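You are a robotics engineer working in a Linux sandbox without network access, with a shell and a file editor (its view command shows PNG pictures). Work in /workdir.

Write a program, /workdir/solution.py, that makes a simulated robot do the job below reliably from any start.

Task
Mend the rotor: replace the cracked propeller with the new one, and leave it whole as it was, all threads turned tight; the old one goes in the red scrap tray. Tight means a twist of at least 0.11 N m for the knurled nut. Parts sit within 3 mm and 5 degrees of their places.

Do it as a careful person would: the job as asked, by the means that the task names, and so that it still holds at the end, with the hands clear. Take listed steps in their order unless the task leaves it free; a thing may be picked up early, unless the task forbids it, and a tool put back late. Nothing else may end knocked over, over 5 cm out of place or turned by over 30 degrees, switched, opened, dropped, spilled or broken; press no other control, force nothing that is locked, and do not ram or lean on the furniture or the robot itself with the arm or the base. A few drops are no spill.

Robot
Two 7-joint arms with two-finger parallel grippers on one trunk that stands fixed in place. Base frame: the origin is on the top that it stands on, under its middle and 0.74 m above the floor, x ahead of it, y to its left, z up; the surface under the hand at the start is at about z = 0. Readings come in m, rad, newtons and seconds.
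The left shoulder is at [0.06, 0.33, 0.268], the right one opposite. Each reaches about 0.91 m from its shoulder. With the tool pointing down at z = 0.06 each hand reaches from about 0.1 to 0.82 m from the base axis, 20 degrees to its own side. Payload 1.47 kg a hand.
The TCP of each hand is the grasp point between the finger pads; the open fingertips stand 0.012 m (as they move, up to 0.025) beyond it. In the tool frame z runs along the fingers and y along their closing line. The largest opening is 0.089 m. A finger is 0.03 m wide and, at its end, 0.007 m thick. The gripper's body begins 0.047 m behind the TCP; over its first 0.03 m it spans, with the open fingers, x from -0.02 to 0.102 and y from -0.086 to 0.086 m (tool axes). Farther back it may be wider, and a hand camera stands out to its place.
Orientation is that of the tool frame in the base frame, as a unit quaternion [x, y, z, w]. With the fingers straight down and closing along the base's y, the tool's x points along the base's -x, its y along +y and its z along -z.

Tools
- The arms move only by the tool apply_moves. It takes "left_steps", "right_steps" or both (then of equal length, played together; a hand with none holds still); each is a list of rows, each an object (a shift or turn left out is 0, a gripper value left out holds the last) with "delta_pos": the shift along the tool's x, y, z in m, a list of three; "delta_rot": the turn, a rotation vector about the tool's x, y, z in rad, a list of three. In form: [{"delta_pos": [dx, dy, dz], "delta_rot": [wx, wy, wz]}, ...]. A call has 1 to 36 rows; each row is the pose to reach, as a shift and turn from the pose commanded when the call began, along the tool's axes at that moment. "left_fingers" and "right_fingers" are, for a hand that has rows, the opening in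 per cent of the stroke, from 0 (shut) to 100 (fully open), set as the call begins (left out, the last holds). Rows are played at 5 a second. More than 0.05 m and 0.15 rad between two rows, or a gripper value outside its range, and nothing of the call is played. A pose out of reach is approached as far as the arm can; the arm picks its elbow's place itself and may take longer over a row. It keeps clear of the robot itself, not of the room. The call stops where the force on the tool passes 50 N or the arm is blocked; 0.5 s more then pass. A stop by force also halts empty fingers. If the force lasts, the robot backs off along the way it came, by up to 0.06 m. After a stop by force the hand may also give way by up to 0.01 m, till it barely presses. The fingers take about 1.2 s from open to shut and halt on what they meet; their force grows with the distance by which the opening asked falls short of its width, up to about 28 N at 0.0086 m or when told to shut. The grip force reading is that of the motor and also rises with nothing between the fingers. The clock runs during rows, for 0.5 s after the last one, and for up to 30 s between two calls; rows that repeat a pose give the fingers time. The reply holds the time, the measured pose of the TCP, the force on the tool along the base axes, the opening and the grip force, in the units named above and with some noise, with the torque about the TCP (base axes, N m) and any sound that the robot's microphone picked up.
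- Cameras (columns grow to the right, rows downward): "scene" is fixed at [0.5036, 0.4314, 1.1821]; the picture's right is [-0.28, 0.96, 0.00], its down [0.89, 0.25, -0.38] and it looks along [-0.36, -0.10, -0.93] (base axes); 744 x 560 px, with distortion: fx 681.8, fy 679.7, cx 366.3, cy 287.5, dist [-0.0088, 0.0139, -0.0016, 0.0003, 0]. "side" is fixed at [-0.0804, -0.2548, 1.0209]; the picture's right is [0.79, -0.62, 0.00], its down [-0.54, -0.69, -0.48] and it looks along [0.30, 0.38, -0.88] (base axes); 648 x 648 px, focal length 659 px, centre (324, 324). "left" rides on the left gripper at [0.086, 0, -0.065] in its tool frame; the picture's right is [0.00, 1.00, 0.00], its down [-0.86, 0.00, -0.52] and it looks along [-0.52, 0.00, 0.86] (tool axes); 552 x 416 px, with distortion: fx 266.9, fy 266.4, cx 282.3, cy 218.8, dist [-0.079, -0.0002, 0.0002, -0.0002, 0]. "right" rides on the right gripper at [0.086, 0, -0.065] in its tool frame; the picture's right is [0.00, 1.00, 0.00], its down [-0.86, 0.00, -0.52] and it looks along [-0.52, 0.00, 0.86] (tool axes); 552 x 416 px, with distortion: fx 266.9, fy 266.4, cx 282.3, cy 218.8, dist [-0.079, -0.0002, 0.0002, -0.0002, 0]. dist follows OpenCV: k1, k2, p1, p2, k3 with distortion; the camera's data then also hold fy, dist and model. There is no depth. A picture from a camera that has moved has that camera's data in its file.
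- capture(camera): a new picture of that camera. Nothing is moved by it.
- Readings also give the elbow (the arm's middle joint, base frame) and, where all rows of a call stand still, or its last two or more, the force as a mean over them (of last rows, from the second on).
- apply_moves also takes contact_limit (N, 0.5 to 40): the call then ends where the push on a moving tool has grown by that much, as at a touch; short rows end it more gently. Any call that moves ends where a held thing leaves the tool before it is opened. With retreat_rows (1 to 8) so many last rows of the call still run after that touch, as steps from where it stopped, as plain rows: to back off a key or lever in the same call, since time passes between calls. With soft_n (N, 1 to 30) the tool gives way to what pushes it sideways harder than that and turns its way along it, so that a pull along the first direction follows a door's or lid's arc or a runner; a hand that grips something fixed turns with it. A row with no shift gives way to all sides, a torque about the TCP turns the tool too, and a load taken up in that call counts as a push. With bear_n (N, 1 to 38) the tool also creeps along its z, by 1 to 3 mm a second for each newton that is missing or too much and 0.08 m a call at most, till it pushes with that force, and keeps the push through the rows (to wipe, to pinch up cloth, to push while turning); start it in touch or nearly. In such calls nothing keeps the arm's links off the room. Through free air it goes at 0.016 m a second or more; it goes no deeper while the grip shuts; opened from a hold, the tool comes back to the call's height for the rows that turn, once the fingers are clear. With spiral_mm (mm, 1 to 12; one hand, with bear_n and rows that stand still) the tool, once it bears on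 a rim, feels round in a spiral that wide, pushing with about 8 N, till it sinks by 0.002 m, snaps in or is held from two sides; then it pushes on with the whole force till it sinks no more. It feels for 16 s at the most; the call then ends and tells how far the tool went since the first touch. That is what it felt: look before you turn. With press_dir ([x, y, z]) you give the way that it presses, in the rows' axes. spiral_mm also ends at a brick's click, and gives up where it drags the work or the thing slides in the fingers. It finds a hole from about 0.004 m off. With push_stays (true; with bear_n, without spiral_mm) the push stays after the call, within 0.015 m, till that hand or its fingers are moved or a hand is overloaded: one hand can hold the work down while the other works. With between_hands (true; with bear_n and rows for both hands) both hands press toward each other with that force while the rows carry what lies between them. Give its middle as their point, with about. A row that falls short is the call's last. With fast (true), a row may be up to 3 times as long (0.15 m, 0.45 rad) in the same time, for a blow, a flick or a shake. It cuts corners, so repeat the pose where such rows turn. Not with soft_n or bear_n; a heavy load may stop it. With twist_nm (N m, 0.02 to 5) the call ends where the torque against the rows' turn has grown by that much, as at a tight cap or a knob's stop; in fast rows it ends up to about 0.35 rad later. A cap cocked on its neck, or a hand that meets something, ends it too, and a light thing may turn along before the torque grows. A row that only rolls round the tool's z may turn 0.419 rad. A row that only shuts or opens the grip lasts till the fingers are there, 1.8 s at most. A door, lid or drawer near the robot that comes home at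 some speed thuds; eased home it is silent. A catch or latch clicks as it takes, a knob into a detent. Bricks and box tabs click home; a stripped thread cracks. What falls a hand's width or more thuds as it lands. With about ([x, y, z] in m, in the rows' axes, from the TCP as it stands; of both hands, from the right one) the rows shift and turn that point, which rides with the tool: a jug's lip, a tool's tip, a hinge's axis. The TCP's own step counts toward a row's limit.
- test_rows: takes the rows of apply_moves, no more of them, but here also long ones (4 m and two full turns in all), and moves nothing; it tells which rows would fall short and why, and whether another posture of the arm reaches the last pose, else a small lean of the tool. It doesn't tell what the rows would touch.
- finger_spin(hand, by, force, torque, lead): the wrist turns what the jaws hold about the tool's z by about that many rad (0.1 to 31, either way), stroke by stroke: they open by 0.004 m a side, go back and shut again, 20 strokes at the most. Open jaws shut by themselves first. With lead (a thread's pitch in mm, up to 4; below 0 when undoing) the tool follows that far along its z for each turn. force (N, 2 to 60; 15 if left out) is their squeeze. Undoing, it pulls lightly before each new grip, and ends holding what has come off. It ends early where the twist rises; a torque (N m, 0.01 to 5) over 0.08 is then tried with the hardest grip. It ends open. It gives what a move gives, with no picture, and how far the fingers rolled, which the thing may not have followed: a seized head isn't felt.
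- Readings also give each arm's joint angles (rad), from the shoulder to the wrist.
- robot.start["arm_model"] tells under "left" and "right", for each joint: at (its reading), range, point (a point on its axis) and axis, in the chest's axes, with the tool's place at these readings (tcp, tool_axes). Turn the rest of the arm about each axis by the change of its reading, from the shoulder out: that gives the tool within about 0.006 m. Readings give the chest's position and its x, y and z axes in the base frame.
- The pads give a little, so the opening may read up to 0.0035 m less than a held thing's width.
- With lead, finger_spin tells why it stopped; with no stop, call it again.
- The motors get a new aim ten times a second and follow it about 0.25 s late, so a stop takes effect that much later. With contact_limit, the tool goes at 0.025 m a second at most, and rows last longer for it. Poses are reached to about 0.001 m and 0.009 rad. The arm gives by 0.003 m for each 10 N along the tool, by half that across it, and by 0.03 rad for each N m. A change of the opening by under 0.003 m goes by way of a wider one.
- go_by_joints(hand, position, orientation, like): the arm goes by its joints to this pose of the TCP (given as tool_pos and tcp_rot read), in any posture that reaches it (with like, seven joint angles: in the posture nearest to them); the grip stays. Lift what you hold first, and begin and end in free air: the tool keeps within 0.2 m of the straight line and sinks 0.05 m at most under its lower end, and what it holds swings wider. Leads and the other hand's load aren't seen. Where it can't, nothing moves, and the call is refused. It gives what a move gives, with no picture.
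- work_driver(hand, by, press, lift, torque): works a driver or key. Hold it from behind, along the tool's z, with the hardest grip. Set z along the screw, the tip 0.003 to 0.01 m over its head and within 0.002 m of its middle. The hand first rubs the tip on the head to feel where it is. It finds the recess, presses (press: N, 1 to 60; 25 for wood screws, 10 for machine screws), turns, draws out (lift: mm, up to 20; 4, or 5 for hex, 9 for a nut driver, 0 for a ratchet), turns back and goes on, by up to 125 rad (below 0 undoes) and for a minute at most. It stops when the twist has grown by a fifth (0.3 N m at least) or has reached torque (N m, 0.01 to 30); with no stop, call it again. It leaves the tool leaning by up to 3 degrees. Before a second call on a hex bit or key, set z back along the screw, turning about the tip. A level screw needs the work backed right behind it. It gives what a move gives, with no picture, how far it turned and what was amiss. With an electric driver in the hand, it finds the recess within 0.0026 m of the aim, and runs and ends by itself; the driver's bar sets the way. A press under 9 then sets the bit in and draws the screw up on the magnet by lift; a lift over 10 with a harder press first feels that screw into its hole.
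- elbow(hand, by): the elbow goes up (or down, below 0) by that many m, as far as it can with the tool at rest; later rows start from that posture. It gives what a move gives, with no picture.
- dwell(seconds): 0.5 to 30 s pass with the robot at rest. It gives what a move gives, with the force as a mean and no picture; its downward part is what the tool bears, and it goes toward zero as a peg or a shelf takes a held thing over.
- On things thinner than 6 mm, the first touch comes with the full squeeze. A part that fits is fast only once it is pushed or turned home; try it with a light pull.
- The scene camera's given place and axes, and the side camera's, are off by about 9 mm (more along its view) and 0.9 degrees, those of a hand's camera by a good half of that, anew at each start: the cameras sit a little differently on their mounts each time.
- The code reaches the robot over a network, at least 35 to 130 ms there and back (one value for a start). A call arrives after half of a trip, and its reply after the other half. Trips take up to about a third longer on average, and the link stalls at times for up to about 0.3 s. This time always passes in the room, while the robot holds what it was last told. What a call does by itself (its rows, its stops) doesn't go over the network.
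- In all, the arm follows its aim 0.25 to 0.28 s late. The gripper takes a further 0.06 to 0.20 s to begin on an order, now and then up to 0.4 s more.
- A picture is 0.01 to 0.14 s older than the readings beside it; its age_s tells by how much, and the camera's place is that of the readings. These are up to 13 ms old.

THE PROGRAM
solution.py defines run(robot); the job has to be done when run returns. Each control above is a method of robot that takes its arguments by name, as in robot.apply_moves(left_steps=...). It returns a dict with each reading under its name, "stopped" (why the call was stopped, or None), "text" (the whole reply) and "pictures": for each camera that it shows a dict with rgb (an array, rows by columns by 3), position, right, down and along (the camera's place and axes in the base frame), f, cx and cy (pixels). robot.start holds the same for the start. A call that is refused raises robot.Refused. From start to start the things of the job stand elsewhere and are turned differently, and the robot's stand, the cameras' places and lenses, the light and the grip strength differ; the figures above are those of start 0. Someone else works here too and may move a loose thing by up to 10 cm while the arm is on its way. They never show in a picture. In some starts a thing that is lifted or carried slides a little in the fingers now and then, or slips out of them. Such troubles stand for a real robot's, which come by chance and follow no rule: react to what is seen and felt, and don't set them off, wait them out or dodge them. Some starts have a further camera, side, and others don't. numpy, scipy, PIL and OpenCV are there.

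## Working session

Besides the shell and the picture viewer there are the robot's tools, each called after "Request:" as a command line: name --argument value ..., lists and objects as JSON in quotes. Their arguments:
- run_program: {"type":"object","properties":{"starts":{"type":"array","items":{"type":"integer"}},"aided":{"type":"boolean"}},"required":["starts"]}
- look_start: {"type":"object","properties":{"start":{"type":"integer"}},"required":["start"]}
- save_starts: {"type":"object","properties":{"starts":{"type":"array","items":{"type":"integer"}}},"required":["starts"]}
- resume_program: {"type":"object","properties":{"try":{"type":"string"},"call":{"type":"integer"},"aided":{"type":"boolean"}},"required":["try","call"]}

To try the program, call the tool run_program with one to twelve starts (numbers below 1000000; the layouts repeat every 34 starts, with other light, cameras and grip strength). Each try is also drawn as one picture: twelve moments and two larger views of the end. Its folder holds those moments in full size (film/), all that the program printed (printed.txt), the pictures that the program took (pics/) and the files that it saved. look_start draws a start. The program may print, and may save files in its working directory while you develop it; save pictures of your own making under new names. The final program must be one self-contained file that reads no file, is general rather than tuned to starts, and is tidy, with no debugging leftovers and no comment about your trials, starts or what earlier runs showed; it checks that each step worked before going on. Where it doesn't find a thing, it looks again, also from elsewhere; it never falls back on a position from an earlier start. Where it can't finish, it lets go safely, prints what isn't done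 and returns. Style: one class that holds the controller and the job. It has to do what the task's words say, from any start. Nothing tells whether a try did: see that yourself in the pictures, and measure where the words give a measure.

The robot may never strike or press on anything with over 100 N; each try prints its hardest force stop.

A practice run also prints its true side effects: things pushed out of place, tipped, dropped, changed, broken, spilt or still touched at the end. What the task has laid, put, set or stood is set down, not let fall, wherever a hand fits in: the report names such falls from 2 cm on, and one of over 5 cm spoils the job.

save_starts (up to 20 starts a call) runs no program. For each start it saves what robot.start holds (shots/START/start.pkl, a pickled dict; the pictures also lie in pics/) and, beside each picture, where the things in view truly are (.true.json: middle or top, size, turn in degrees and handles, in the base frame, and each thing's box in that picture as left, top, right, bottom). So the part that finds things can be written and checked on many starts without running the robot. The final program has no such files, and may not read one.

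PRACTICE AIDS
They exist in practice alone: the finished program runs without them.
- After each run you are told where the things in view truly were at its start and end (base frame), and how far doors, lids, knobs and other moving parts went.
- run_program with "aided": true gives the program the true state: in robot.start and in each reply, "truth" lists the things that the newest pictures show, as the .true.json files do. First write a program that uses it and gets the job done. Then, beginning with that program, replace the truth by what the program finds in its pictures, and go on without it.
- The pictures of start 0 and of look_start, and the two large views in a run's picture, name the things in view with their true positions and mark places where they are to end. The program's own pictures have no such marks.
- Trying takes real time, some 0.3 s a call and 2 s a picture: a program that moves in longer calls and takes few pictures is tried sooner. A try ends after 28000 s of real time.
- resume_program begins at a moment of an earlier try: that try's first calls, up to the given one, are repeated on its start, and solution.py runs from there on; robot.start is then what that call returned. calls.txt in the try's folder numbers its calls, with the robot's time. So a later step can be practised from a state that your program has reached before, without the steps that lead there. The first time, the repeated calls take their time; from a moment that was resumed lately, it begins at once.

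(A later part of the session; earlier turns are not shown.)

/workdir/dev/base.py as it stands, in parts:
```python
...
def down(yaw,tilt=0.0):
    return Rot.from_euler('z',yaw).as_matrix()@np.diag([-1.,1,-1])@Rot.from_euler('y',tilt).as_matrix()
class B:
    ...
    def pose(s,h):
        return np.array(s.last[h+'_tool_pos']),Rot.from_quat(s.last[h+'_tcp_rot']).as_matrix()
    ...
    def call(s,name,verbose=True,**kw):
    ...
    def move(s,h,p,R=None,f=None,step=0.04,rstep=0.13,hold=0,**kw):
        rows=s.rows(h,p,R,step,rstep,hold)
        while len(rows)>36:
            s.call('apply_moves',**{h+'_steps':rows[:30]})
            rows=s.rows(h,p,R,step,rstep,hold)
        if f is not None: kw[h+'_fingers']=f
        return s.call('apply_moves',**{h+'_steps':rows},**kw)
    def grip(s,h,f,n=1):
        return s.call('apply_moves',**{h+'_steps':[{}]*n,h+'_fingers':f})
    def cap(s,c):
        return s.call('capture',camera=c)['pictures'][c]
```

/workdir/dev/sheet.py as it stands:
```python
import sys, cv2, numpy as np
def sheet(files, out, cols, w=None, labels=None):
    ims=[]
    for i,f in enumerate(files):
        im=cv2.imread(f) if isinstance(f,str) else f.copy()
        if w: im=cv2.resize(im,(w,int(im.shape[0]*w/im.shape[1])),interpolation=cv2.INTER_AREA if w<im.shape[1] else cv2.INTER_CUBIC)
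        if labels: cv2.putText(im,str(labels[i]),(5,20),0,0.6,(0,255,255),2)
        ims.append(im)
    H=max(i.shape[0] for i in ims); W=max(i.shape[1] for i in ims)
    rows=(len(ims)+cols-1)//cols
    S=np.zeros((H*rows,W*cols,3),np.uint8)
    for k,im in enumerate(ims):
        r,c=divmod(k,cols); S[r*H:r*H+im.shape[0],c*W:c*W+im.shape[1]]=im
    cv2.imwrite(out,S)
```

```bash
cd /workdir; cut -c1-200 runs/004_start0/printed.txt | grep -v "^chest\|moment\|gripper_f\|wrist_f\|opening" | head -48; ls runs/004_start0/pics;  cd dev; python3 -c "
from sheet import *
import glob
sheet(sorted(glob.glob('../runs/004_start0/pics/*.png'))[-5:],'/tmp/a.png',3,650)"
```

```text
apply_moves {} t 2.0 stop None [[0.3008, 0.6003, 0.3801], [0.2, -0.3, 0.0], [-0.02, -0.01, 0.03], 0.0889, 0.0] ["left joints allow a turn about the tool's z of: [6.283, 0.0]"] [] 1.5s
apply_moves {} t 4.8 stop None [[0.0619, 0.7207, 0.3814], [-0.5, -0.5, 0.4], [0.03, 0.0, -0.01], 0.0889, 0.1] ["left joints allow a turn about the tool's z of: [6.283, 0.0]"] [] 2.2s
t: 4.8
left_tool_pos: [0.0619, 0.7207, 0.3814]
left_tcp_rot: [-0.705, 0.709, 0.003, -0.001]
left_joint angles: [-1.915, -0.298, 0.288, 1.892, 0.079, 1.531, 3.067]
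left_elbow: [0.0872, 0.2984, 0.5612]
right_tool_pos: [0.4628, 0.0066, 0.3146]
right_tcp_rot: [0.0, 1.0, 0.0, 0.0]
right_joint angles: [0.536, 0.161, 0.178, 1.6, -0.03, 1.384, -2.424]
right_elbow: [0.1383, -0.2707, 0.553]
left joints allow a turn about the tool's z of: [6.283, 0.0]
apply_moves {'right_fingers': 50} t 6.8 stop None [[0.2488, 0.1491, 0.3], [-0.8, 0.0, -0.1], [0.0, -0.03, -0.03], 0.0445, 0.0] ["right joints allow a turn about the tool's z of: [5.76, -0.175]"] [] 1.
t: 6.8
left_tool_pos: [0.0617, 0.7207, 0.3813]
left_tcp_rot: [-0.705, 0.709, 0.003, -0.001]
left_joint angles: [-1.915, -0.298, 0.288, 1.894, 0.079, 1.531, 3.067]
left_elbow: [0.0872, 0.2984, 0.5612]
right_tool_pos: [0.2488, 0.1491, 0.3]
right_tcp_rot: [-0.435, 0.9, -0.001, 0.0]
right_joint angles: [0.771, 0.136, 0.459, 1.686, -0.065, 1.335, -2.801]
right_elbow: [0.1083, -0.2518, 0.5533]
right joints allow a turn about the tool's z of: [5.76, -0.175]
capture {'camera': 'scene'} t None stop None [None, None, None, None, None] ['taken'] ['scene'] 1.4s
capture {'camera': 'right'} t None stop None [None, None, None, None, None] ['taken'] ['right'] 0.8s
right 0.195 0.3 -90 right hand would fall short: row 1, 2, 3, 4 (row 1: the arm would meet the other arm; short by 0.104 m and 1.361 rad; no clear posture reaches the las
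right 0.195 0.3 -60 right hand would fall short: row 1, 2, 3, 4 (row 1: the arm would meet the other arm; short by 0.091 m and 0.942 rad; no clear posture reaches the las
right 0.195 0.3 -30 right hand would fall short: row 1, 2, 3, 4 (row 1: the arm would meet the other arm; short by 0.072 m and 0.524 rad; no clear posture reaches the las
right 0.195 0.3 0 right hand would fall short: row 1, 2, 3, 4 (row 1: the arm would meet the other arm; short by 0.08 m and 0.384 rad; no clear posture reaches the last
right 0.195 0.3 30 right hand would fall short: row 1, 2, 3, 4 (row 1: the arm would meet the other arm; short by 0.08 m and 0.157 rad; no clear posture reaches the last
right 0.195 0.3 60 right hand would fall short: row 1, 2, 3, 4 (row 1: the arm would meet the other arm; short by 0.077 m and 0.052 rad; no clear posture reaches the las
right 0.195 0.3 90 right hand would fall short: row 1, 2, 3, 4 (row 1: the arm would meet the other arm; short by 0.078 m and 0.279 rad; no clear posture reaches the las
right 0.195 0.3 120 right hand would fall short: row 1, 2, 3, 4 (row 1: the arm would meet the other arm; short by 0.072 m and 0.454 rad; no clear posture reaches the las
right 0.195 0.3 150 right hand would fall short: row 1, 2, 3, 4 (row 1: the arm would meet the other arm; short by 0.086 m and 0.785 rad; no clear posture reaches the las
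right 0.195 0.3 180 right hand would fall short: row 1, 2, 3, 4 (row 1: joint 7 at its end (1 is at the shoulder); short by 0.107 m and 1.257 rad; no clear posture reache
right 0.195 0.25 -90 right hand would fall short: row 1, 2, 3, 4 (row 1: the arm would meet the other arm; short by 0.072 m and 1.169 rad; another posture of the arm reach
right 0.195 0.25 -60 right hand would fall short: row 1, 2, 3, 4 (row 1: the arm would meet the other arm; short by 0.055 m and 0.698 rad; no clear posture reaches the las
right 0.195 0.25 -30 right hand would fall short: row 1, 2, 3, 4 (row 1: the arm would meet the other arm; short by 0.022 m and 0.209 rad; no clear posture reaches the las
right 0.195 0.25 0 right hand would fall short: row 1, 2, 3, 4 (row 1: the arm would meet the other arm; short by 0.033 m and 0.209 rad; another posture of the arm reach
right 0.195 0.25 30 right hand would fall short: row 1, 2, 3, 4 (row 1: the arm would meet the other arm; short by 0.033 m and 0.087 rad; another posture of the arm reach
right 0.195 0.25 60 right hand would fall short: row 1, 2, 3, 4 (row 1: the arm would meet the other arm; short by 0.027 m and 0.035 rad; another posture of the arm reach
right 0.195 0.25 90 right hand would fall short: row 1, 2, 3, 4 (row 1: the arm would meet the other arm; short by 0.025 m and 0.105 rad; another posture of the arm reach
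right 0.195 0.25 120 right hand would fall short: row 1, 2, 3, 4 (row 1: the arm would meet the other arm; short by 0.04 m and 0.314 rad; another posture of the arm reache
right 0.195 0.25 150 right hand would fall short: row 1, 2, 3, 4 (row 1: joint 7 at its end (1 is at the shoulder); short by 0.062 m and 0.716 rad; another posture of the 
right 0.195 0.25 180 right hand would fall short: row 1, 2, 3, 4 (row 1: joint 7 at its end (1 is at the shoulder); short by 0.083 m and 1.222 rad; another posture of the 
apply_moves {'right_fingers': 100} t 11.0 stop None [[0.2025, 0.2386, 0.1776], [0.3, -0.3, -0.2], [0.01, 0.0, -0.01], 0.0887, 0.0] ['right hand out of reach, approached as far as the arm can: row 6 (r
t: 11.0
left_tool_pos: [0.0617, 0.7208, 0.3813]
000_left.json
000_left.png
000_right.json
000_right.png
000_scene.json
000_scene.png
000_side.json
000_side.png
005_scene.json
005_scene.png
006_right.json
006_right.png
028_scene.json
028_scene.png
029_right.json
029_right.png
030_side.json
030_side.png
```

View /tmp/a.png

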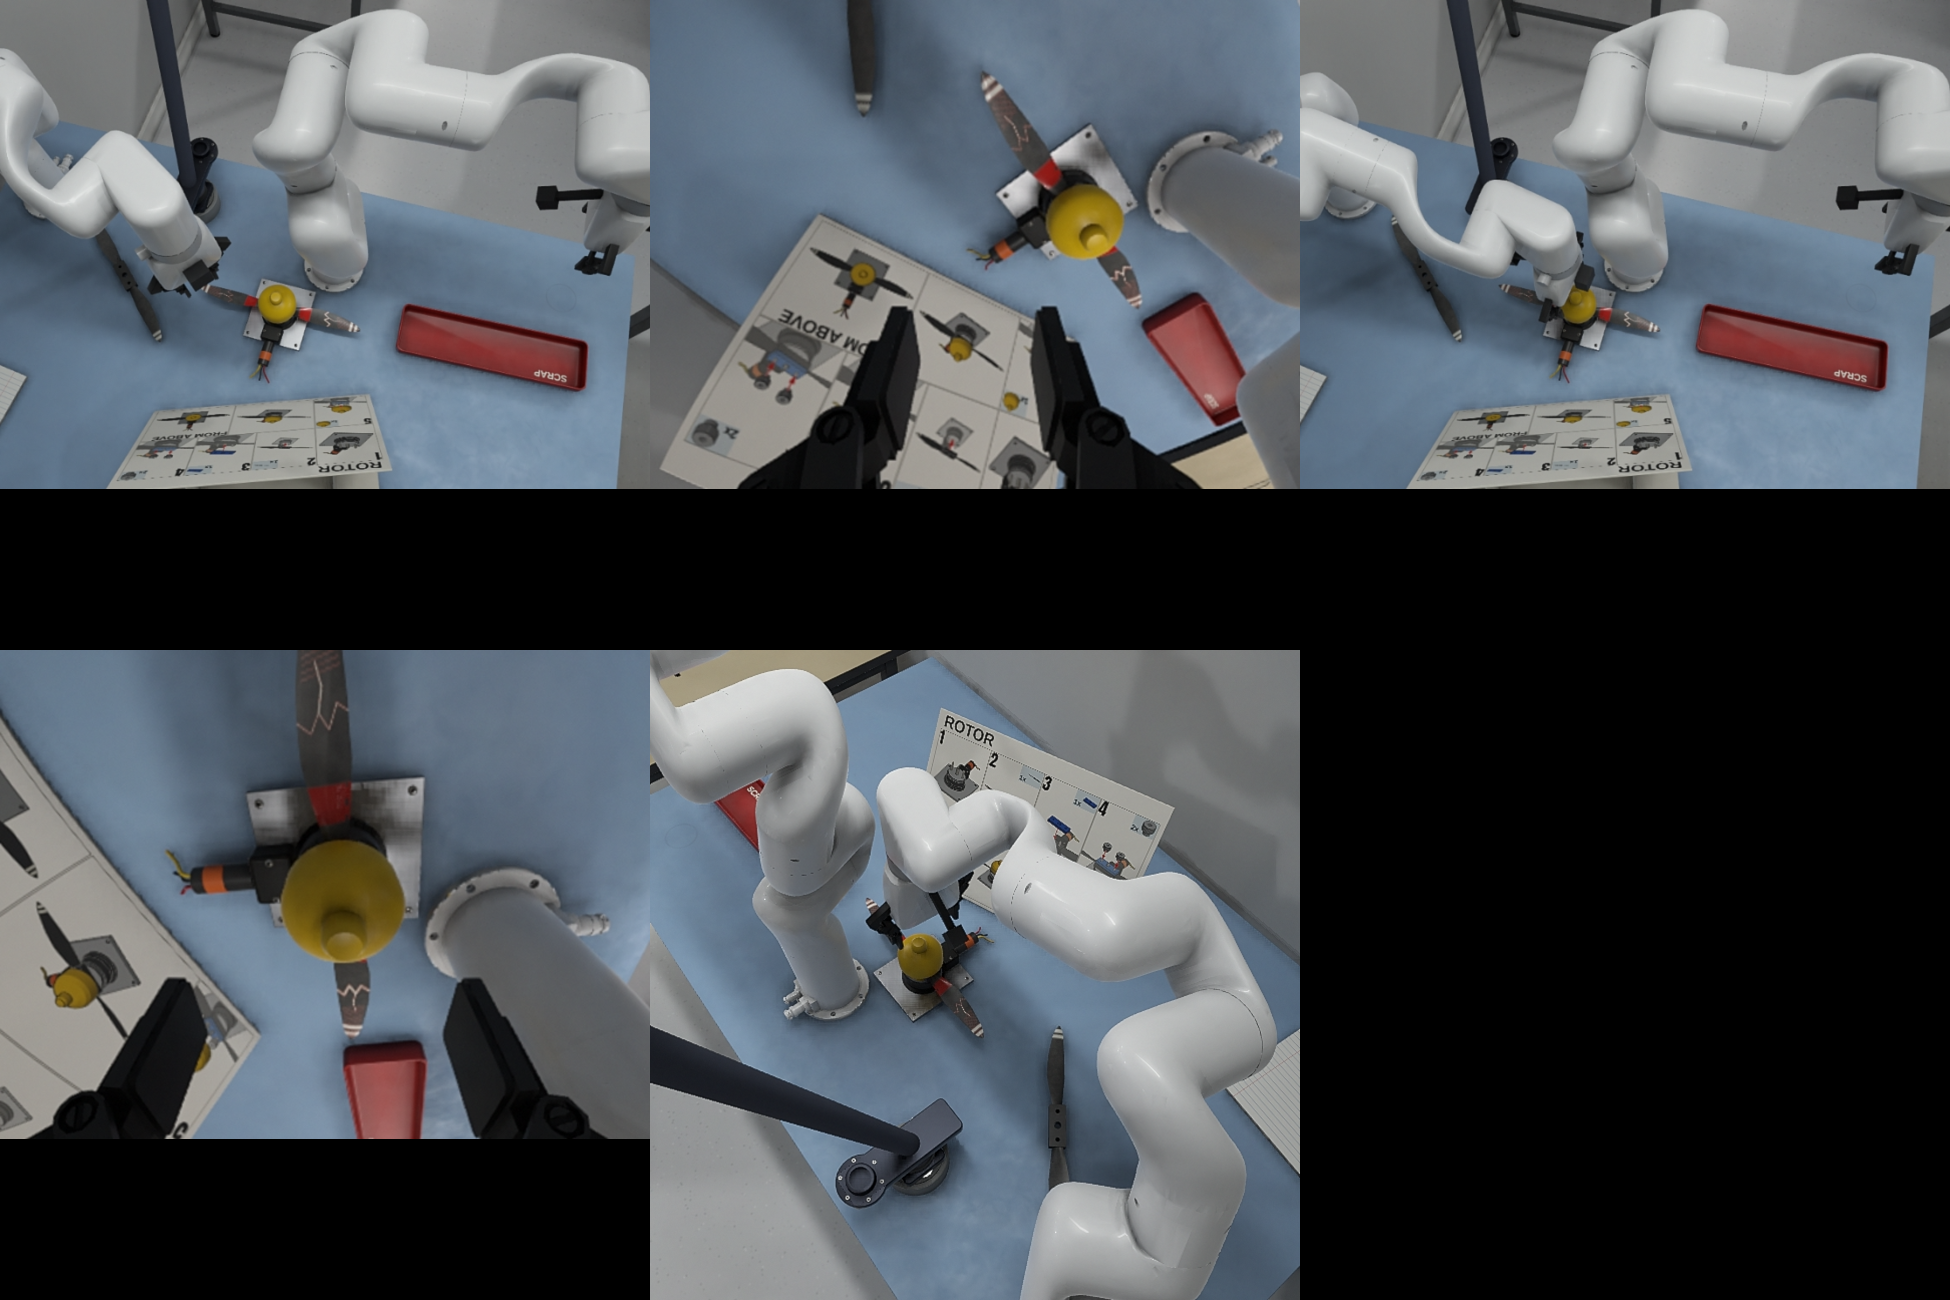

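```bash
cd /workdir; cat >> dev/base.py <<'E'
class Arm:
    def __init__(s,start,h):
        m=start['arm_model'][h]
        C=np.array(start['chest axes']).T; c=np.array(start['chest position'])
        s.at=np.array(m['at']); s.range=np.array(m['range'])
        s.pt=np.array(m['point'])@C.T+c; s.ax=np.array(m['axis'])@C.T
        s.ax/=np.linalg.norm(s.ax,axis=1)[:,None]
        s.tcp=C@np.array(m['tcp'])+c; s.R=C@np.array(m['tool_axes']).T
    def fk(s,q):
        R=np.eye(3); t=np.zeros(3); P=[];A=[]
        for i in range(7):
            p=R@s.pt[i]+t; a=R@s.ax[i]; P.append(p);A.append(a)
            Q=Rot.from_rotvec(a*(q[i]-s.at[i])).as_matrix()
            R=Q@R; t=Q@(t-p)+p
        return R@s.tcp+t,R@s.R,np.array(P),np.array(A)
    def ik(s,p,R,q0,fixed=(),it=200):
        q=np.array(q0,float); free=[i for i in range(7) if i not in fixed]
        for _ in range(it):
            t,Q,P,A=s.fk(q)
            e=np.r_[p-t,0.3*Rot.from_matrix(R@Q.T).as_rotvec()]
            if np.linalg.norm(e)<1e-5: break
            J=np.vstack([np.cross(A,t-P).T,0.3*A.T])[:,free]
            d=J.T@np.linalg.solve(J@J.T+1e-4*np.eye(6),e)
            q[free]+=d*min(1,0.3/np.abs(d).max())
            q=np.clip(q,s.range[:,0],s.range[:,1])
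        return q,np.linalg.norm(e)
def quat(R): return Rot.from_matrix(R).as_quat().tolist()
E
cat > /tmp/t.py <<'E'
exec(open('dev/base.py').read())
for i in range(34):
    s=pickle.load(open(f'shots/{i}/start.pkl','rb'))
    if i in(0,7,9,15,21,23,26,27,29): print(i,s['left_joint angles'],s['right_joint angles'],s['chest position'])
s=pickle.load(open('shots/0/start.pkl','rb'))
L=Arm(s,'left'); Rr=Arm(s,'right')
print(L.fk(np.zeros(7))); print(Rr.fk(np.zeros(7)))
for q1 in(0.9,0.6,0.3,0,-0.3,-0.6):
    q,e=L.ik(np.array([0.03,0.7,0.38]),down(0.0),[q1,-0.4,-1.5,1.7,0,1.5,1],fixed=(0,))
    print(q,e,L.fk(q)[2][3])
for y in(-90,-180):
  for q3 in(-0.6,0,0.6):
    q,e=Rr.ik(np.array([0.195,0.3,0.06]),down(np.radians(y)),[1.3,0.6,q3,1.6,0,1,0],fixed=(2,)); print(q,e)
E
python3 /tmp/t.py
```

```text
0 [-0.714, -0.576, 0.284, 2.183, 0.154, 1.515, 2.66] [0.536, 0.161, 0.178, 1.6, -0.03, 1.384, -2.424] [-0.0002, 0.0002, 0.2682]
7 [0.789, -0.033, 0.187, 1.583, 0.005, 1.592, -2.166] [-1.115, -0.407, 0.529, 2.18, 0.208, 1.325, 2.468] [-0.0, 0.0001, 0.2679]
9 [0.726, 0.141, 0.187, 1.655, -0.026, 1.347, -2.225] [-0.97, -0.501, 0.548, 2.173, 0.257, 1.41, 2.62] [-0.0001, 0.0001, 0.2679]
15 [-1.204, -0.243, -0.038, 1.831, -0.009, 1.553, 1.901] [0.789, 0.091, 0.075, 1.562, -0.007, 1.489, -2.278] [0.0002, -0.0, 0.2677]
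21 [-1.204, -0.267, -0.04, 2.072, -0.01, 1.337, 1.901] [0.792, 0.117, 0.098, 1.634, -0.01, 1.391, -2.25] [-0.0002, -0.0, 0.268]
23 [-1.237, -0.267, -0.012, 2.089, -0.003, 1.319, 1.894] [0.906, -0.017, 0.084, 1.573, 0.002, 1.585, -2.152] [-0.0001, 0.0001, 0.2679]
26 [1.161, -0.986, -0.543, 2.093, -0.476, 1.922, -2.478] [0.801, 0.133, 0.098, 1.562, -0.012, 1.447, -2.243] [0.0, -0.0, 0.268]
27 [0.588, -0.117, 0.33, 1.74, 0.038, 1.511, -2.229] [-0.873, -0.691, 0.471, 2.248, 0.293, 1.529, 2.632] [-0.0001, 0.0, 0.268]
29 [-0.787, -0.431, 0.304, 1.932, 0.126, 1.621, 2.637] [0.723, 0.033, 0.091, 1.543, -0.003, 1.566, -2.328] [0.0001, -0.0, 0.2679]
(array([-0.0412,  0.3303,  1.1505]), array([[-1.    ,  0.0001, -0.0001],
       [-0.0001, -1.    ,  0.0001],
       [-0.0001,  0.0001,  1.    ]]), array([[ 0.0598,  0.3302,  0.2682],
       [ 0.0598,  0.3302,  0.2682],
       [ 0.0598,  0.3302,  0.5612],
       [ 0.1123,  0.3302,  0.5612],
       [ 0.0348,  0.3302,  0.9037],
       [ 0.0348,  0.3302,  0.9037],
       [-0.0412,  0.3303,  1.0007]]), array([[ 0.    ,  0.    , -1.    ],
       [-0.    ,  1.    ,  0.    ],
       [ 0.    ,  0.    , -1.    ],
       [ 0.0001,  1.    , -0.    ],
       [ 0.    , -0.0001, -1.    ],
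       [ 0.    ,  1.    , -0.0001],
       [ 0.0001, -0.0001, -1.    ]]))
(array([-0.0412, -0.3298,  1.1505]), array([[-1.    ,  0.0001, -0.0001],
       [-0.0001, -1.    , -0.0001],
       [-0.0001, -0.0001,  1.    ]]), array([[ 0.0598, -0.3298,  0.2682],
       [ 0.0598, -0.3298,  0.2682],
       [ 0.0598, -0.3298,  0.5612],
       [ 0.1123, -0.3298,  0.5612],
       [ 0.0348, -0.3298,  0.9037],
       [ 0.0348, -0.3298,  0.9037],
       [-0.0412, -0.3298,  1.0007]]), array([[ 0.    ,  0.    ,  1.    ],
       [-0.0001,  1.    ,  0.    ],
       [ 0.0001, -0.    ,  1.    ],
       [-0.    ,  1.    , -0.    ],
       [ 0.    ,  0.    ,  1.    ],
       [-0.0001,  1.    ,  0.    ],
       [-0.0001, -0.0001,  1.    ]]))
[ 0.9    -1.6379 -0.3409  1.7495 -1.2763  2.7857  2.8075] 1.060758103944684e-07 [-0.1102  0.5727  0.2979]
[ 0.6    -1.497  -0.5793  1.7904 -1.1356  2.4957  2.6499] 1.3819587465285437e-07 [-0.1625  0.5171  0.3336]
[ 0.3    -1.2694 -0.7724  1.8347 -0.9615  2.1931  2.4643] 5.059046098209812e-07 [-0.186   0.4446  0.3911]
[ 0.     -0.9844 -0.8815  1.8797 -0.7512  1.9141  2.246 ] 7.908542253624975e-07 [-0.1658  0.3707  0.4582]
[-0.3    -0.7212 -0.8709  1.9153 -0.5358  1.7181  2.0265] 4.1688552193348703e-07 [-0.1126  0.3189  0.5106]
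[-0.6    -0.5393 -0.7526  1.936  -0.3589  1.6145  1.8485] 3.655143543071705e-07 [-0.0575  0.2934  0.5393]
[ 1.775   0.8792 -0.6     1.3814  0.5279  1.0423 -0.4932] 1.6077128091684031e-06
[ 1.3593  0.7788  0.      1.4033  0.      0.9595 -0.2116] 1.1951840304435174e-06
[ 0.9436  0.8793  0.6     1.3813 -0.5279  1.0423  0.07  ] 6.876414372426155e-06
[ 1.775   0.8794 -0.6     1.3812  0.5279  1.0424  1.0776] 5.156245097239998e-07
[1.3593 0.7789 0.     1.4032 0.0001 0.9596 1.3592] 3.3628887852429052e-06
[ 0.9437  0.8795  0.6     1.3811 -0.5279  1.0424  1.6408] 4.370246790704668e-07
```

```bash
cd /workdir; cat > dev/e3.py <<'E'
import re
def scan(b,h,x,y,zs=(0.2,0.14,0.08,0.05),yaws=range(-270,91,45)):
    out=[]
    for yaw in yaws:
        p0,R0=b.pose(h); R=down(np.radians(yaw))
        y0=np.arctan2(-R0[1,0],-R0[0,0]); 
        if y0>np.pi/2: y0-=2*np.pi
        w=[0,0,-(np.radians(yaw)-y0)]
        rows=[{'delta_rot':w}]
        for z in zs:
            rows.append({'delta_pos':(R0.T@(np.array([x,y,z])-p0)).tolist(),'delta_rot':w})
        t=b.r.test_rows(**{h+'_steps':rows})['text']
        m=re.search(r'row ([\d, ]+) \(row \d+: (.*?); short by ([\d.]+) m and ([\d.]+)',t)
        out.append(f"{yaw}:"+('OK' if not m else f"[{m[1].replace(', ','')} {m[2][-9:]} {m[3]}]"))
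    print('SCAN',h,x,y,' '.join(out))
def run(robot):
    b=B(robot); L=Arm(robot.start,'left')
    b.move('right',[0.27,0.05,0.25],down(-np.pi/2),f=40)
    for q1 in(-0.6,-0.3,0,0.3,0.6):
        q,e=L.ik(np.array([0.03,0.7,0.38]),down(0.0),[q1,-0.4,-1.5,1.7,0,1.5,1],fixed=(0,))
        try: b.call('go_by_joints',hand='left',position=[0.03,0.7,0.38],orientation=quat(down(0)),like=q.tolist())
        except robot.Refused as e: print('refused',e); continue
        print('SCAN',q,b.last['left_joint angles'])
        scan(b,'right',0.195,0.32)
        b.cap('scene')
E
cat dev/base.py dev/e3.py > solution.py
```

```text
(no output)
```

Request:
run_program --starts '[0]' --aided true

```text
start 0: the program ran to its end; ended at 16 s after 56 calls; force stops 0; side effects: none; picture: runs/005_start0/film.png
truly, at the start (base frame, m): new propeller middle [0.201, -0.092, 0.007], turned 48.0 degrees; spinner middle [0.195, 0.25, 0.091], turned -90.0 degrees; cracked propeller middle [0.195, 0.25, 0.049], turned -90.0 degrees; red scrap tray top [0.154, 0.679, 0.004], turned -88.0 degrees; rotor leaflet middle [0.468, 0.302, 0.133], turned -70.0 degrees
truly, at the end (base frame, m): new propeller middle [0.201, -0.092, 0.007], turned 48.0 degrees; spinner middle [0.195, 0.25, 0.091], turned -90.0 degrees; cracked propeller middle [0.195, 0.25, 0.049], turned -90.0 degrees; red scrap tray top [0.154, 0.679, 0.004], turned -88.0 degrees; rotor leaflet middle [0.468, 0.302, 0.133], turned -70.0 degrees; scrap tray middle [0.154, 0.679, 0.015], turned -88.0 degrees
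0.044] -225:OK -180:OK -135:OK -90:[2345 other arm 0.042] -45:[2345 other arm 0.039] 0:[2345 other arm 0.112] 45:[2345 other arm 0.045] 90:[2345 shoulder) 0.198]
capture {'camera': 'scene'} t None stop None [None, None, None, None, None] ['taken'] ['scene'] 1.0s
go_by_joints {'hand': 'left', 'position': [0.03, 0.7, 0.38], 'orientation': [0.0, 1.0, 0.0, 0.0], 'like': [0.0, -0.9844132482964898, -0.8814524606653409, 1.8796620329803202, -0.7512218469780552, 1.914081331760995, 2.245963233069105]} t 11.1 stop None [[0.0306, 0.7, 0.38], [0.4, -0.3, -0.1], [0.0, -0.02, 0.0], 0.0889, 0.1] [] [] 0.9s
SCAN [ 0.     -0.9844 -0.8815  1.8797 -0.7512  1.9141  2.246 ] [-0.068, -0.922, -0.888, 1.89, -0.702, 1.861, 2.196]
SCAN right 0.195 0.32 -270:[345 other arm 0.024] -225:OK -180:OK -135:OK -90:[345 other arm 0.023] -45:[2345 other arm 0.051] 0:[2345 other arm 0.079] 45:[2345 other arm 0.015] 90:[2345 shoulder) 0.197]
capture {'camera': 'scene'} t None stop None [None, None, None, None, None] ['taken'] ['scene'] 1.0s
go_by_joints {'hand': 'left', 'position': [0.03, 0.7, 0.38], 'orientation': [0.0, 1.0, 0.0, 0.0], 'like': [0.3, -1.269383798088388, -0.7723980602831284, 1.8347000490907572, -0.9615132237242333, 2.193090589945564, 2.4642565311192977]} t 13.4 stop None [[0.0303, 0.6997, 0.3801], [-0.2, -0.1, 0.2], [0.0, 0.0, -0.02], 0.0889, 0.0] [] [] 1.0s
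SCAN [ 0.3    -1.2694 -0.7724  1.8347 -0.9615  2.1931  2.4643] [0.227, -1.204, -0.805, 1.848, -0.916, 2.122, 2.414]
SCAN right 0.195 0.32 -270:[2345 other arm 0.006] -225:OK -180:OK -135:OK -90:[2345 other arm 0.005] -45:[2345 other arm 0.061] 0:[2345 other arm 0.063] 45:OK 90:[2345 shoulder) 0.197]
capture {'camera': 'scene'} t None stop None [None, None, None, None, None] ['taken'] ['scene'] 1.0s
go_by_joints {'hand': 'left', 'position': [0.03, 0.7, 0.38], 'orientation': [0.0, 1.0, 0.0, 0.0], 'like': [0.6, -1.4970057940008912, -0.5792580970217721, 1.7904048273037905, -1.1356162767368865, 2.495656005200033, 2.6498992927655523]} t 15.4 stop None [[0.0303, 0.7, 0.38], [-0.6, 0.1, -0.2], [-0.06, 0.01, -0.01], 0.0889, 0.1] [] [] 0.7s
SCAN [ 0.6    -1.497  -0.5793  1.7904 -1.1356  2.4957  2.6499] [0.166, -1.143, -0.833, 1.857, -0.874, 2.063, 2.368]
SCAN right 0.195 0.32 -270:[2345 other arm 0.003] -225:OK -180:OK -135:OK -90:[345 other arm 0.024] -45:[2345 other arm 0.058] 0:[2345 other arm 0.069] 45:OK 90:[2345 shoulder) 0.197]
capture {'camera': 'scene'} t None stop None [None, None, None, None, None] ['taken'] ['scene'] 0.9s
```

```bash
cd /workdir; d=$(ls -d runs/* | tail -1); grep "SCAN\|refused" $d/printed.txt; cd dev; python3 -c "
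from sheet import *
import glob
sheet(sorted(glob.glob('../$d/pics/*scene.png')),'/tmp/a.png',3,500)"
```

```text
SCAN [-0.6    -0.5393 -0.7526  1.936  -0.3589  1.6145  1.8485] [-0.611, -0.538, -0.744, 1.939, -0.354, 1.611, 1.845]
SCAN right 0.195 0.32 -270:[2345 other arm 0.102] -225:[2345 other arm 0.048] -180:[2345 other arm 0.054] -135:[2345 other arm 0.043] -90:[2345 other arm 0.103] -45:[2345 other arm 0.14] 0:[2345 other arm 0.14] 45:[2345 other arm 0.056] 90:[2345 shoulder) 0.197]
SCAN [-0.3    -0.7212 -0.8709  1.9153 -0.5358  1.7181  2.0265] [-0.3, -0.723, -0.869, 1.916, -0.536, 1.719, 2.026]
SCAN right 0.195 0.32 -270:[2345 other arm 0.044] -225:OK -180:OK -135:OK -90:[2345 other arm 0.042] -45:[2345 other arm 0.039] 0:[2345 other arm 0.112] 45:[2345 other arm 0.045] 90:[2345 shoulder) 0.198]
SCAN [ 0.     -0.9844 -0.8815  1.8797 -0.7512  1.9141  2.246 ] [-0.068, -0.922, -0.888, 1.89, -0.702, 1.861, 2.196]
SCAN right 0.195 0.32 -270:[345 other arm 0.024] -225:OK -180:OK -135:OK -90:[345 other arm 0.023] -45:[2345 other arm 0.051] 0:[2345 other arm 0.079] 45:[2345 other arm 0.015] 90:[2345 shoulder) 0.197]
SCAN [ 0.3    -1.2694 -0.7724  1.8347 -0.9615  2.1931  2.4643] [0.227, -1.204, -0.805, 1.848, -0.916, 2.122, 2.414]
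SCAN right 0.195 0.32 -270:[2345 other arm 0.006] -225:OK -180:OK -135:OK -90:[2345 other arm 0.005] -45:[2345 other arm 0.061] 0:[2345 other arm 0.063] 45:OK 90:[2345 shoulder) 0.197]
SCAN [ 0.6    -1.497  -0.5793  1.7904 -1.1356  2.4957  2.6499] [0.166, -1.143, -0.833, 1.857, -0.874, 2.063, 2.368]
SCAN right 0.195 0.32 -270:[2345 other arm 0.003] -225:OK -180:OK -135:OK -90:[345 other arm 0.024] -45:[2345 other arm 0.058] 0:[2345 other arm 0.069] 45:OK 90:[2345 shoulder) 0.197]
```

View /tmp/a.png

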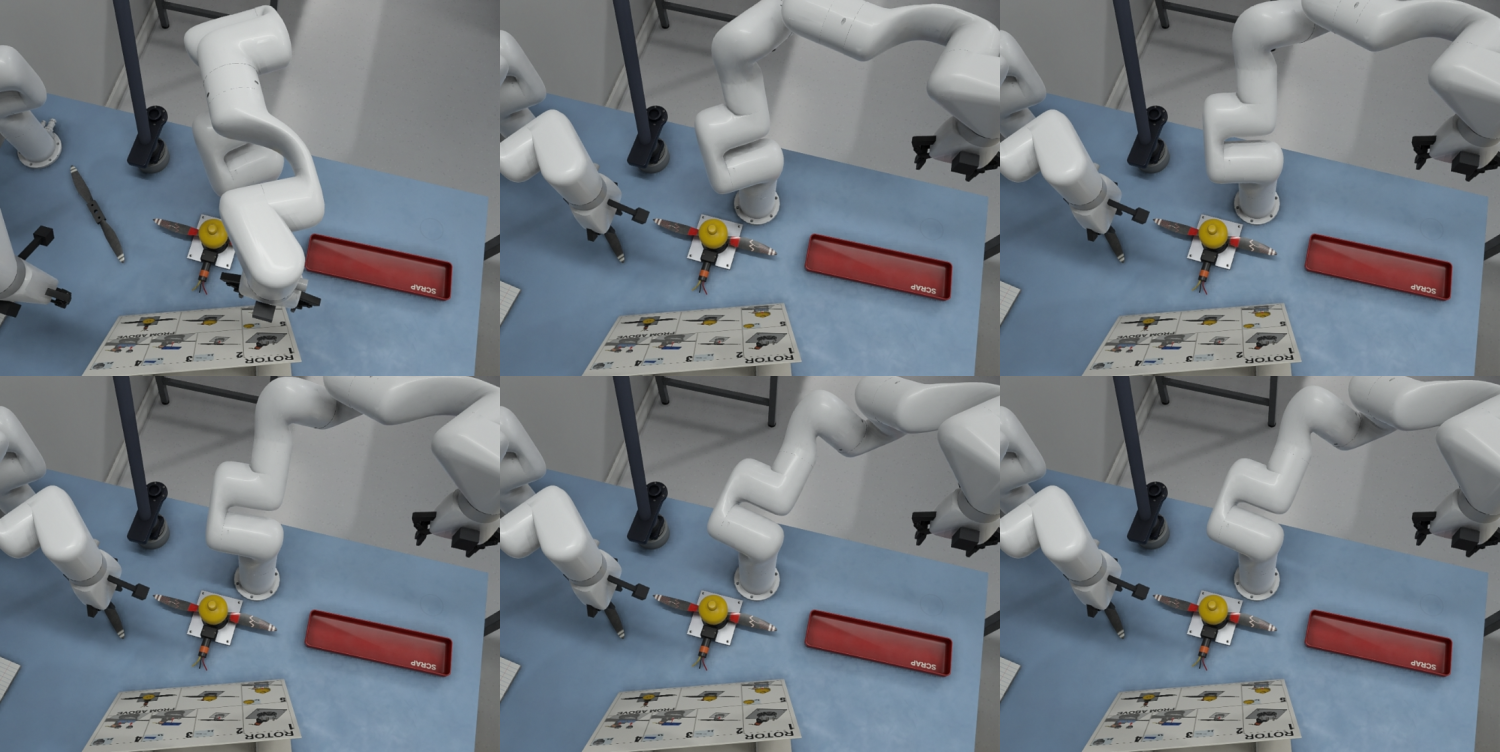

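```bash
cd /workdir; python3 - <<'E'
s=open('dev/e3.py').read()
s=s[:s.index('def run')]+'''
def run(robot):
    b=B(robot); L=Arm(robot.start,'left')
    b.move('right',[0.27,0.05,0.25],down(-np.pi/2),f=40)
    for q1,q2,q3 in((0.5,-0.6,-1.6),(0.8,-0.6,-2.0),(1.1,-0.6,-2.4),(1.4,-0.6,-2.7),(1.7,-0.6,-2.7)):
        q=np.array([q1,q2,q3,1.5,0,1.3,0.])
        p,R,P,A=L.fk(q)
        try: b.call('go_by_joints',verbose=False,hand='left',position=p.tolist(),orientation=quat(R),like=q.tolist())
        except robot.Refused as e: print('refused',e); continue
        print('SCAN',q,p,b.last['left_joint angles'])
        scan(b,'right',0.195,0.3,yaws=range(-270,46,30))
        scan(b,'right',0.195,0.325,yaws=range(-270,46,30))
        b.cap('scene')
'''
open('dev/e3.py','w').write(s)
E
cat dev/base.py dev/e3.py > solution.py
```

```text
(no output)
```

Request:
run_program --starts '[0]' --aided true

```text
start 0: the program ran to its end; ended at 25 s after 121 calls; force stops 0; side effects: none; picture: runs/006_start0/film.png
truly, at the start (base frame, m): new propeller middle [0.201, -0.092, 0.007], turned 48.0 degrees; spinner middle [0.195, 0.25, 0.091], turned -90.0 degrees; cracked propeller middle [0.195, 0.25, 0.049], turned -90.0 degrees; red scrap tray top [0.154, 0.679, 0.004], turned -88.0 degrees; rotor leaflet middle [0.468, 0.302, 0.133], turned -70.0 degrees
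truly, at the end (base frame, m): new propeller middle [0.201, -0.092, 0.007], turned 48.0 degrees; spinner middle [0.195, 0.25, 0.091], turned -90.0 degrees; cracked propeller middle [0.195, 0.25, 0.049], turned -90.0 degrees; red scrap tray top [0.154, 0.679, 0.004], turned -88.0 degrees; scrap tray middle [0.154, 0.679, 0.015], turned -88.0 degrees; rotor leaflet middle [0.468, 0.302, 0.133], turned -70.0 degrees
re {'camera': 'scene'} t None stop None [None, None, None, None, None] ['taken'] ['scene'] 1.0s
SCAN [ 0.8 -0.6 -2.   1.5  0.   1.3  0. ] [0.2102 0.8838 0.2954] [0.78, -0.628, -1.96, 1.499, -0.035, 1.302, 0.021]
SCAN right 0.195 0.3 -270:[245 other arm 0.006] -240:OK -210:OK -180:OK -150:OK -120:[2 other arm 0.006] -90:[245 other arm 0.004] -60:OK -30:[2345 other arm 0.061] 0:[2345 other arm 0.035] 30:OK
SCAN right 0.195 0.325 -270:[2345 other arm 0.025] -240:OK -210:OK -180:OK -150:OK -120:OK -90:[2345 other arm 0.023] -60:OK -30:[2345 other arm 0.079] 0:[2345 other arm 0.058] 30:[2345 other arm 0.009]
capture {'camera': 'scene'} t None stop None [None, None, None, None, None] ['taken'] ['scene'] 0.9s
SCAN [ 1.1 -0.6 -2.4  1.5  0.   1.3  0. ] [0.1887 0.8853 0.1969] [1.052, -0.63, -2.33, 1.494, -0.045, 1.306, 0.026]
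SCAN right 0.195 0.3 -270:[245 other arm 0.009] -240:OK -210:OK -180:OK -150:OK -120:OK -90:[245 other arm 0.008] -60:OK -30:[2345 other arm 0.064] 0:[2345 other arm 0.04] 30:OK
SCAN right 0.195 0.325 -270:[245 other arm 0.028] -240:OK -210:OK -180:OK -150:OK -120:OK -90:[245 other arm 0.026] -60:OK -30:[2345 other arm 0.082] 0:[2345 other arm 0.062] 30:[2345 other arm 0.014]
capture {'camera': 'scene'} t None stop None [None, None, None, None, None] ['taken'] ['scene'] 1.0s
SCAN [ 1.4 -0.6 -2.7  1.5  0.   1.3  0. ] [0.2016 0.8732 0.1458] [1.33, -0.621, -2.606, 1.497, -0.054, 1.304, 0.03]
SCAN right 0.195 0.3 -270:[245 other arm 0.01] -240:OK -210:OK -180:OK -150:OK -120:OK -90:[245 other arm 0.008] -60:OK -30:[2345 other arm 0.065] 0:[2345 other arm 0.045] 30:OK
SCAN right 0.195 0.325 -270:[245 other arm 0.025] -240:OK -210:OK -180:OK -150:OK -120:OK -90:[245 other arm 0.023] -60:OK -30:[2345 other arm 0.083] 0:[2345 other arm 0.067] 30:[2345 other arm 0.018]
capture {'camera': 'scene'} t None stop None [None, None, None, None, None] ['taken'] ['scene'] 0.9s
SCAN [ 1.7 -0.6 -2.7  1.5  0.   1.3  0. ] [0.3557 0.807  0.1458] [1.618, -0.621, -2.59, 1.504, -0.066, 1.299, 0.04]
SCAN right 0.195 0.3 -270:[245 other arm 0.004] -240:OK -210:OK -180:OK -150:OK -120:OK -90:[45 ot's body 0.037] -60:OK -30:[2345 other arm 0.064] 0:[2345 other arm 0.048] 30:OK
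SCAN right 0.195 0.325 -270:[245 other arm 0.011] -240:OK -210:OK -180:OK -150:OK -120:OK -90:[245 other arm 0.009] -60:OK -30:[2345 other arm 0.082] 0:[2345 other arm 0.067] 30:[2345 other arm 0.021]
capture {'camera': 'scene'} t None stop None [None, None, None, None, None] ['taken'] ['scene'] 1.0s
```

```bash
cd /workdir; d=$(ls -d runs/* | tail -1); grep "SCAN\|refused" $d/printed.txt | sed 's/ other arm//g'; cd dev; python3 -c "
from sheet import *
import glob
sheet(sorted(glob.glob('../$d/pics/*scene.png')),'/tmp/a.png',3,400)"
```

```text
SCAN [ 0.5 -0.6 -1.6  1.5  0.   1.3  0. ] [0.2156 0.8635 0.414 ] [0.503, -0.599, -1.604, 1.496, 0.002, 1.306, 0.002]
SCAN right 0.195 0.3 -270:[45 ot's body 0.031] -240:OK -210:OK -180:OK -150:OK -120:OK -90:[45 ot's body 0.032] -60:OK -30:[2345 0.056] 0:[2345 0.029] 30:OK
SCAN right 0.195 0.325 -270:[2345 0.019] -240:OK -210:OK -180:OK -150:OK -120:OK -90:[2345 0.017] -60:OK -30:[2345 0.074] 0:[2345 0.052] 30:[2345 0.007]
SCAN [ 0.8 -0.6 -2.   1.5  0.   1.3  0. ] [0.2102 0.8838 0.2954] [0.78, -0.628, -1.96, 1.499, -0.035, 1.302, 0.021]
SCAN right 0.195 0.3 -270:[245 0.006] -240:OK -210:OK -180:OK -150:OK -120:[2 0.006] -90:[245 0.004] -60:OK -30:[2345 0.061] 0:[2345 0.035] 30:OK
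SCAN right 0.195 0.325 -270:[2345 0.025] -240:OK -210:OK -180:OK -150:OK -120:OK -90:[2345 0.023] -60:OK -30:[2345 0.079] 0:[2345 0.058] 30:[2345 0.009]
SCAN [ 1.1 -0.6 -2.4  1.5  0.   1.3  0. ] [0.1887 0.8853 0.1969] [1.052, -0.63, -2.33, 1.494, -0.045, 1.306, 0.026]
SCAN right 0.195 0.3 -270:[245 0.009] -240:OK -210:OK -180:OK -150:OK -120:OK -90:[245 0.008] -60:OK -30:[2345 0.064] 0:[2345 0.04] 30:OK
SCAN right 0.195 0.325 -270:[245 0.028] -240:OK -210:OK -180:OK -150:OK -120:OK -90:[245 0.026] -60:OK -30:[2345 0.082] 0:[2345 0.062] 30:[2345 0.014]
SCAN [ 1.4 -0.6 -2.7  1.5  0.   1.3  0. ] [0.2016 0.8732 0.1458] [1.33, -0.621, -2.606, 1.497, -0.054, 1.304, 0.03]
SCAN right 0.195 0.3 -270:[245 0.01] -240:OK -210:OK -180:OK -150:OK -120:OK -90:[245 0.008] -60:OK -30:[2345 0.065] 0:[2345 0.045] 30:OK
SCAN right 0.195 0.325 -270:[245 0.025] -240:OK -210:OK -180:OK -150:OK -120:OK -90:[245 0.023] -60:OK -30:[2345 0.083] 0:[2345 0.067] 30:[2345 0.018]
SCAN [ 1.7 -0.6 -2.7  1.5  0.   1.3  0. ] [0.3557 0.807  0.1458] [1.618, -0.621, -2.59, 1.504, -0.066, 1.299, 0.04]
SCAN right 0.195 0.3 -270:[245 0.004] -240:OK -210:OK -180:OK -150:OK -120:OK -90:[45 ot's body 0.037] -60:OK -30:[2345 0.064] 0:[2345 0.048] 30:OK
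SCAN right 0.195 0.325 -270:[245 0.011] -240:OK -210:OK -180:OK -150:OK -120:OK -90:[245 0.009] -60:OK -30:[2345 0.082] 0:[2345 0.067] 30:[2345 0.021]
```

View /tmp/a.png

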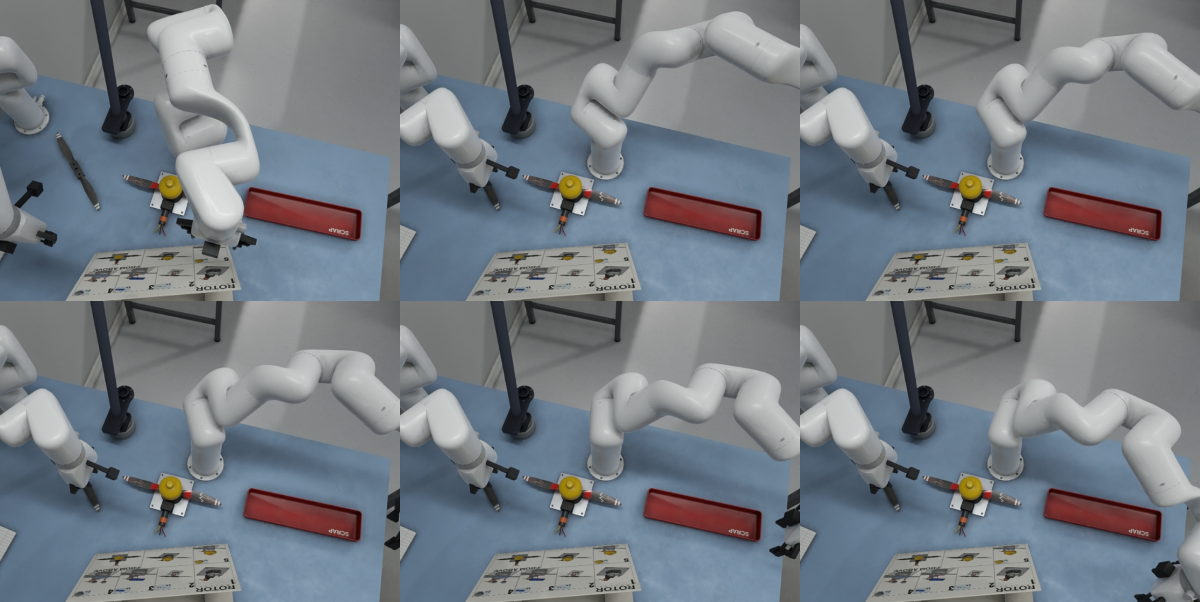

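```bash
cd /workdir; cat >> dev/base.py <<'E'
def park(b):
    L=Arm(b.r.start,'left'); q=np.array([0.5,-0.6,-1.6,1.5,0,1.3,0.]); p,R,P,A=L.fk(q)
    b.call('go_by_joints',verbose=False,hand='left',position=p.tolist(),orientation=quat(R),like=q.tolist())
def tr(b,name):
    return [t for t in b.last.get('truth',[]) if name in t['name']]
E
cat > dev/e4.py <<'E'
def run(robot):
    b=B(robot); h='right'
    park(b)
    b.move(h,[0.3,0.08,0.2],down(-np.pi/2),f=100)
    for f in(100,70,45,25,10,0):
        b.move(h,[0.3,0.08,0.035],down(-np.pi/2),f=f,hold=4)
        b.move(h,[0.3,0.08,0.0],step=0.002,contact_limit=3)
        b.call('dwell',seconds=0.5)
    b.move(h,[0.3,0.08,0.2],down(-np.pi*0.75),f=60)
    b.move(h,[0.245,0.3,0.18],down(-np.pi))
    b.cap(h)
    # side look at the rotor
    b.move(h,[0.26,0.2,0.12],down(-np.pi*1.5+0.2,-0.5))
    b.cap(h)
    b.move(h,[0.26,0.2,0.2],down(-np.pi))
    b.move(h,[0.245,0.3,0.18],down(-np.pi),f=0,hold=5)
    b.move(h,[0.245,0.3,0.13],step=0.002,contact_limit=3)
    b.call('dwell',seconds=0.5)
    b.move(h,[0.245,0.3,0.17],down(-np.pi))
    b.move(h,[0.245,0.3,0.17],down(-np.pi),f=35,hold=4)
    b.move(h,[0.245,0.3,0.11],step=0.002,contact_limit=3)
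    b.call('dwell',seconds=0.5)
    p=b.pose(h)[0]
    b.move(h,p+[0,0,0.004])
    b.cap(h)
    b.grip(h,0)
    b.cap(h)
    b.move(h,p+[0,0,0.02],step=0.001,contact_limit=8)
    b.call('dwell',seconds=0.5)
    b.cap(h)
    print(tr(b,'spinner'))
E
cat dev/base.py dev/e4.py > solution.py
```

```text
(no output)
```

Request:
run_program --starts '[1]' --aided true

```text
start 1: the program ran to its end; ended at 71 s after 40 calls; force stops 0; side effects: rotor spinner is still touched; picture: runs/007_start1/film.png
truly, at the start (base frame, m): new propeller middle [0.172, -0.106, 0.007], turned -67.0 degrees; clamp plate middle [0.245, 0.3, 0.059], turned -90.0 degrees; spinner middle [0.245, 0.3, 0.091], turned -90.0 degrees; cracked propeller middle [0.245, 0.3, 0.049], turned -90.0 degrees; red scrap tray top [0.173, 0.689, 0.004], turned -71.0 degrees; rotor leaflet middle [0.496, 0.386, 0.133], turned -80.0 degrees
truly, at the end (base frame, m): new propeller middle [0.172, -0.106, 0.007], turned -67.0 degrees; spinner middle [0.245, 0.3, 0.091], turned -90.0 degrees; cracked propeller middle [0.245, 0.3, 0.049], turned -90.0 degrees; red scrap tray top [0.173, 0.689, 0.004], turned -71.0 degrees; rotor leaflet middle [0.496, 0.386, 0.133], turned -80.0 degrees; scrap tray middle [0.173, 0.689, 0.015], turned -71.0 degrees
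0.3003, 0.1698], [0.3, -0.6, -0.2], [-0.01, 0.01, 0.02], 0.0001, 23.1] ["right joints allow a turn about the tool's z of: [1.92, -4.712]"] [] 1.1s
apply_moves {'right_fingers': 35} t 59.3 stop None [[0.2446, 0.3003, 0.17], [-0.4, -0.4, -0.4], [-0.02, 0.03, 0.01], 0.0309, 0.1] ["right joints allow a turn about the tool's z of: [1.92, -4.712]"] [] 1.9s
apply_moves {'contact_limit': 3} t 65.2 stop stopped in row 26 (right hand): the force on the tool changed by as much as was asked; the commanded pose now lies on the row's line, as far along as the tool got [[0.2451, 0.3002, 0.1252], [-0.4, -1.0, 0.7], [-0.03, 0.04, -0.02], 0.0309, 0.3] ["right joints allow a turn about the tool's z of: [1.92, -4.712]", "stopped in row 26 (right hand): the force on the tool changed by as much as was asked; the commanded pose now lies on the row's line, as far along as the tool got"] [] 6.7s
dwell {'seconds': 0.5} t 66.2 stop None [[0.2451, 0.3002, 0.1252], [0.8, -0.8, 1.1], [-0.02, 0.01, -0.01], 0.0309, 0.2] [] [] 1.9s
apply_moves {} t 67.0 stop None [[0.2442, 0.2999, 0.1294], [0.5, -0.5, -0.6], [0.01, -0.01, -0.02], 0.0309, 0.0] ["right joints allow a turn about the tool's z of: [1.92, -4.712]"] [] 0.9s
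capture {'camera': 'right'} t None stop None [None, None, None, None, None] ['taken'] ['right'] 1.1s
apply_moves {'right_fingers': 0} t 68.3 stop None [[0.245, 0.3, 0.1291], [-0.3, -0.4, 0.3], [0.0, -0.04, 0.0], 0.0239, 27.7] ["right joints allow a turn about the tool's z of: [1.92, -4.712]"] [] 1.3s
capture {'camera': 'right'} t None stop None [None, None, None, None, None] ['taken'] ['right'] 1.1s
apply_moves {'contact_limit': 8} t 70.0 stop stopped in row 5 (right hand): the force on the tool changed by as much as was asked; the commanded pose now lies on the row's line, as far along as the tool got [[0.245, 0.3, 0.1291], [0.1, 1.4, -0.2], [-0.01, 0.01, -0.03], 0.0239, 27.8] ["right joints allow a turn about the tool's z of: [1.92, -4.712]", "stopped in row 5 (right hand): the force on the tool changed by as much as was asked; the commanded pose now lies on the row's line, as far along as the tool got"] [] 2.2s
dwell {'seconds': 0.5} t 71.1 stop None [[0.245, 0.3, 0.1291], [2.5, 0.6, -1.5], [-0.01, -0.02, 0.03], 0.0239, 27.8] [] [] 1.3s
capture {'camera': 'right'} t None stop None [None, None, None, None, None] ['taken'] ['right'] 1.2s
[{'name': 'spinner', 'centre': [0.245, 0.3, 0.091], 'size': [0.074, 0.074, 0.055], 'yaw': -90.0, 'tilt': 0, 'foot_top_z': [0.064, 0.119]}]
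```

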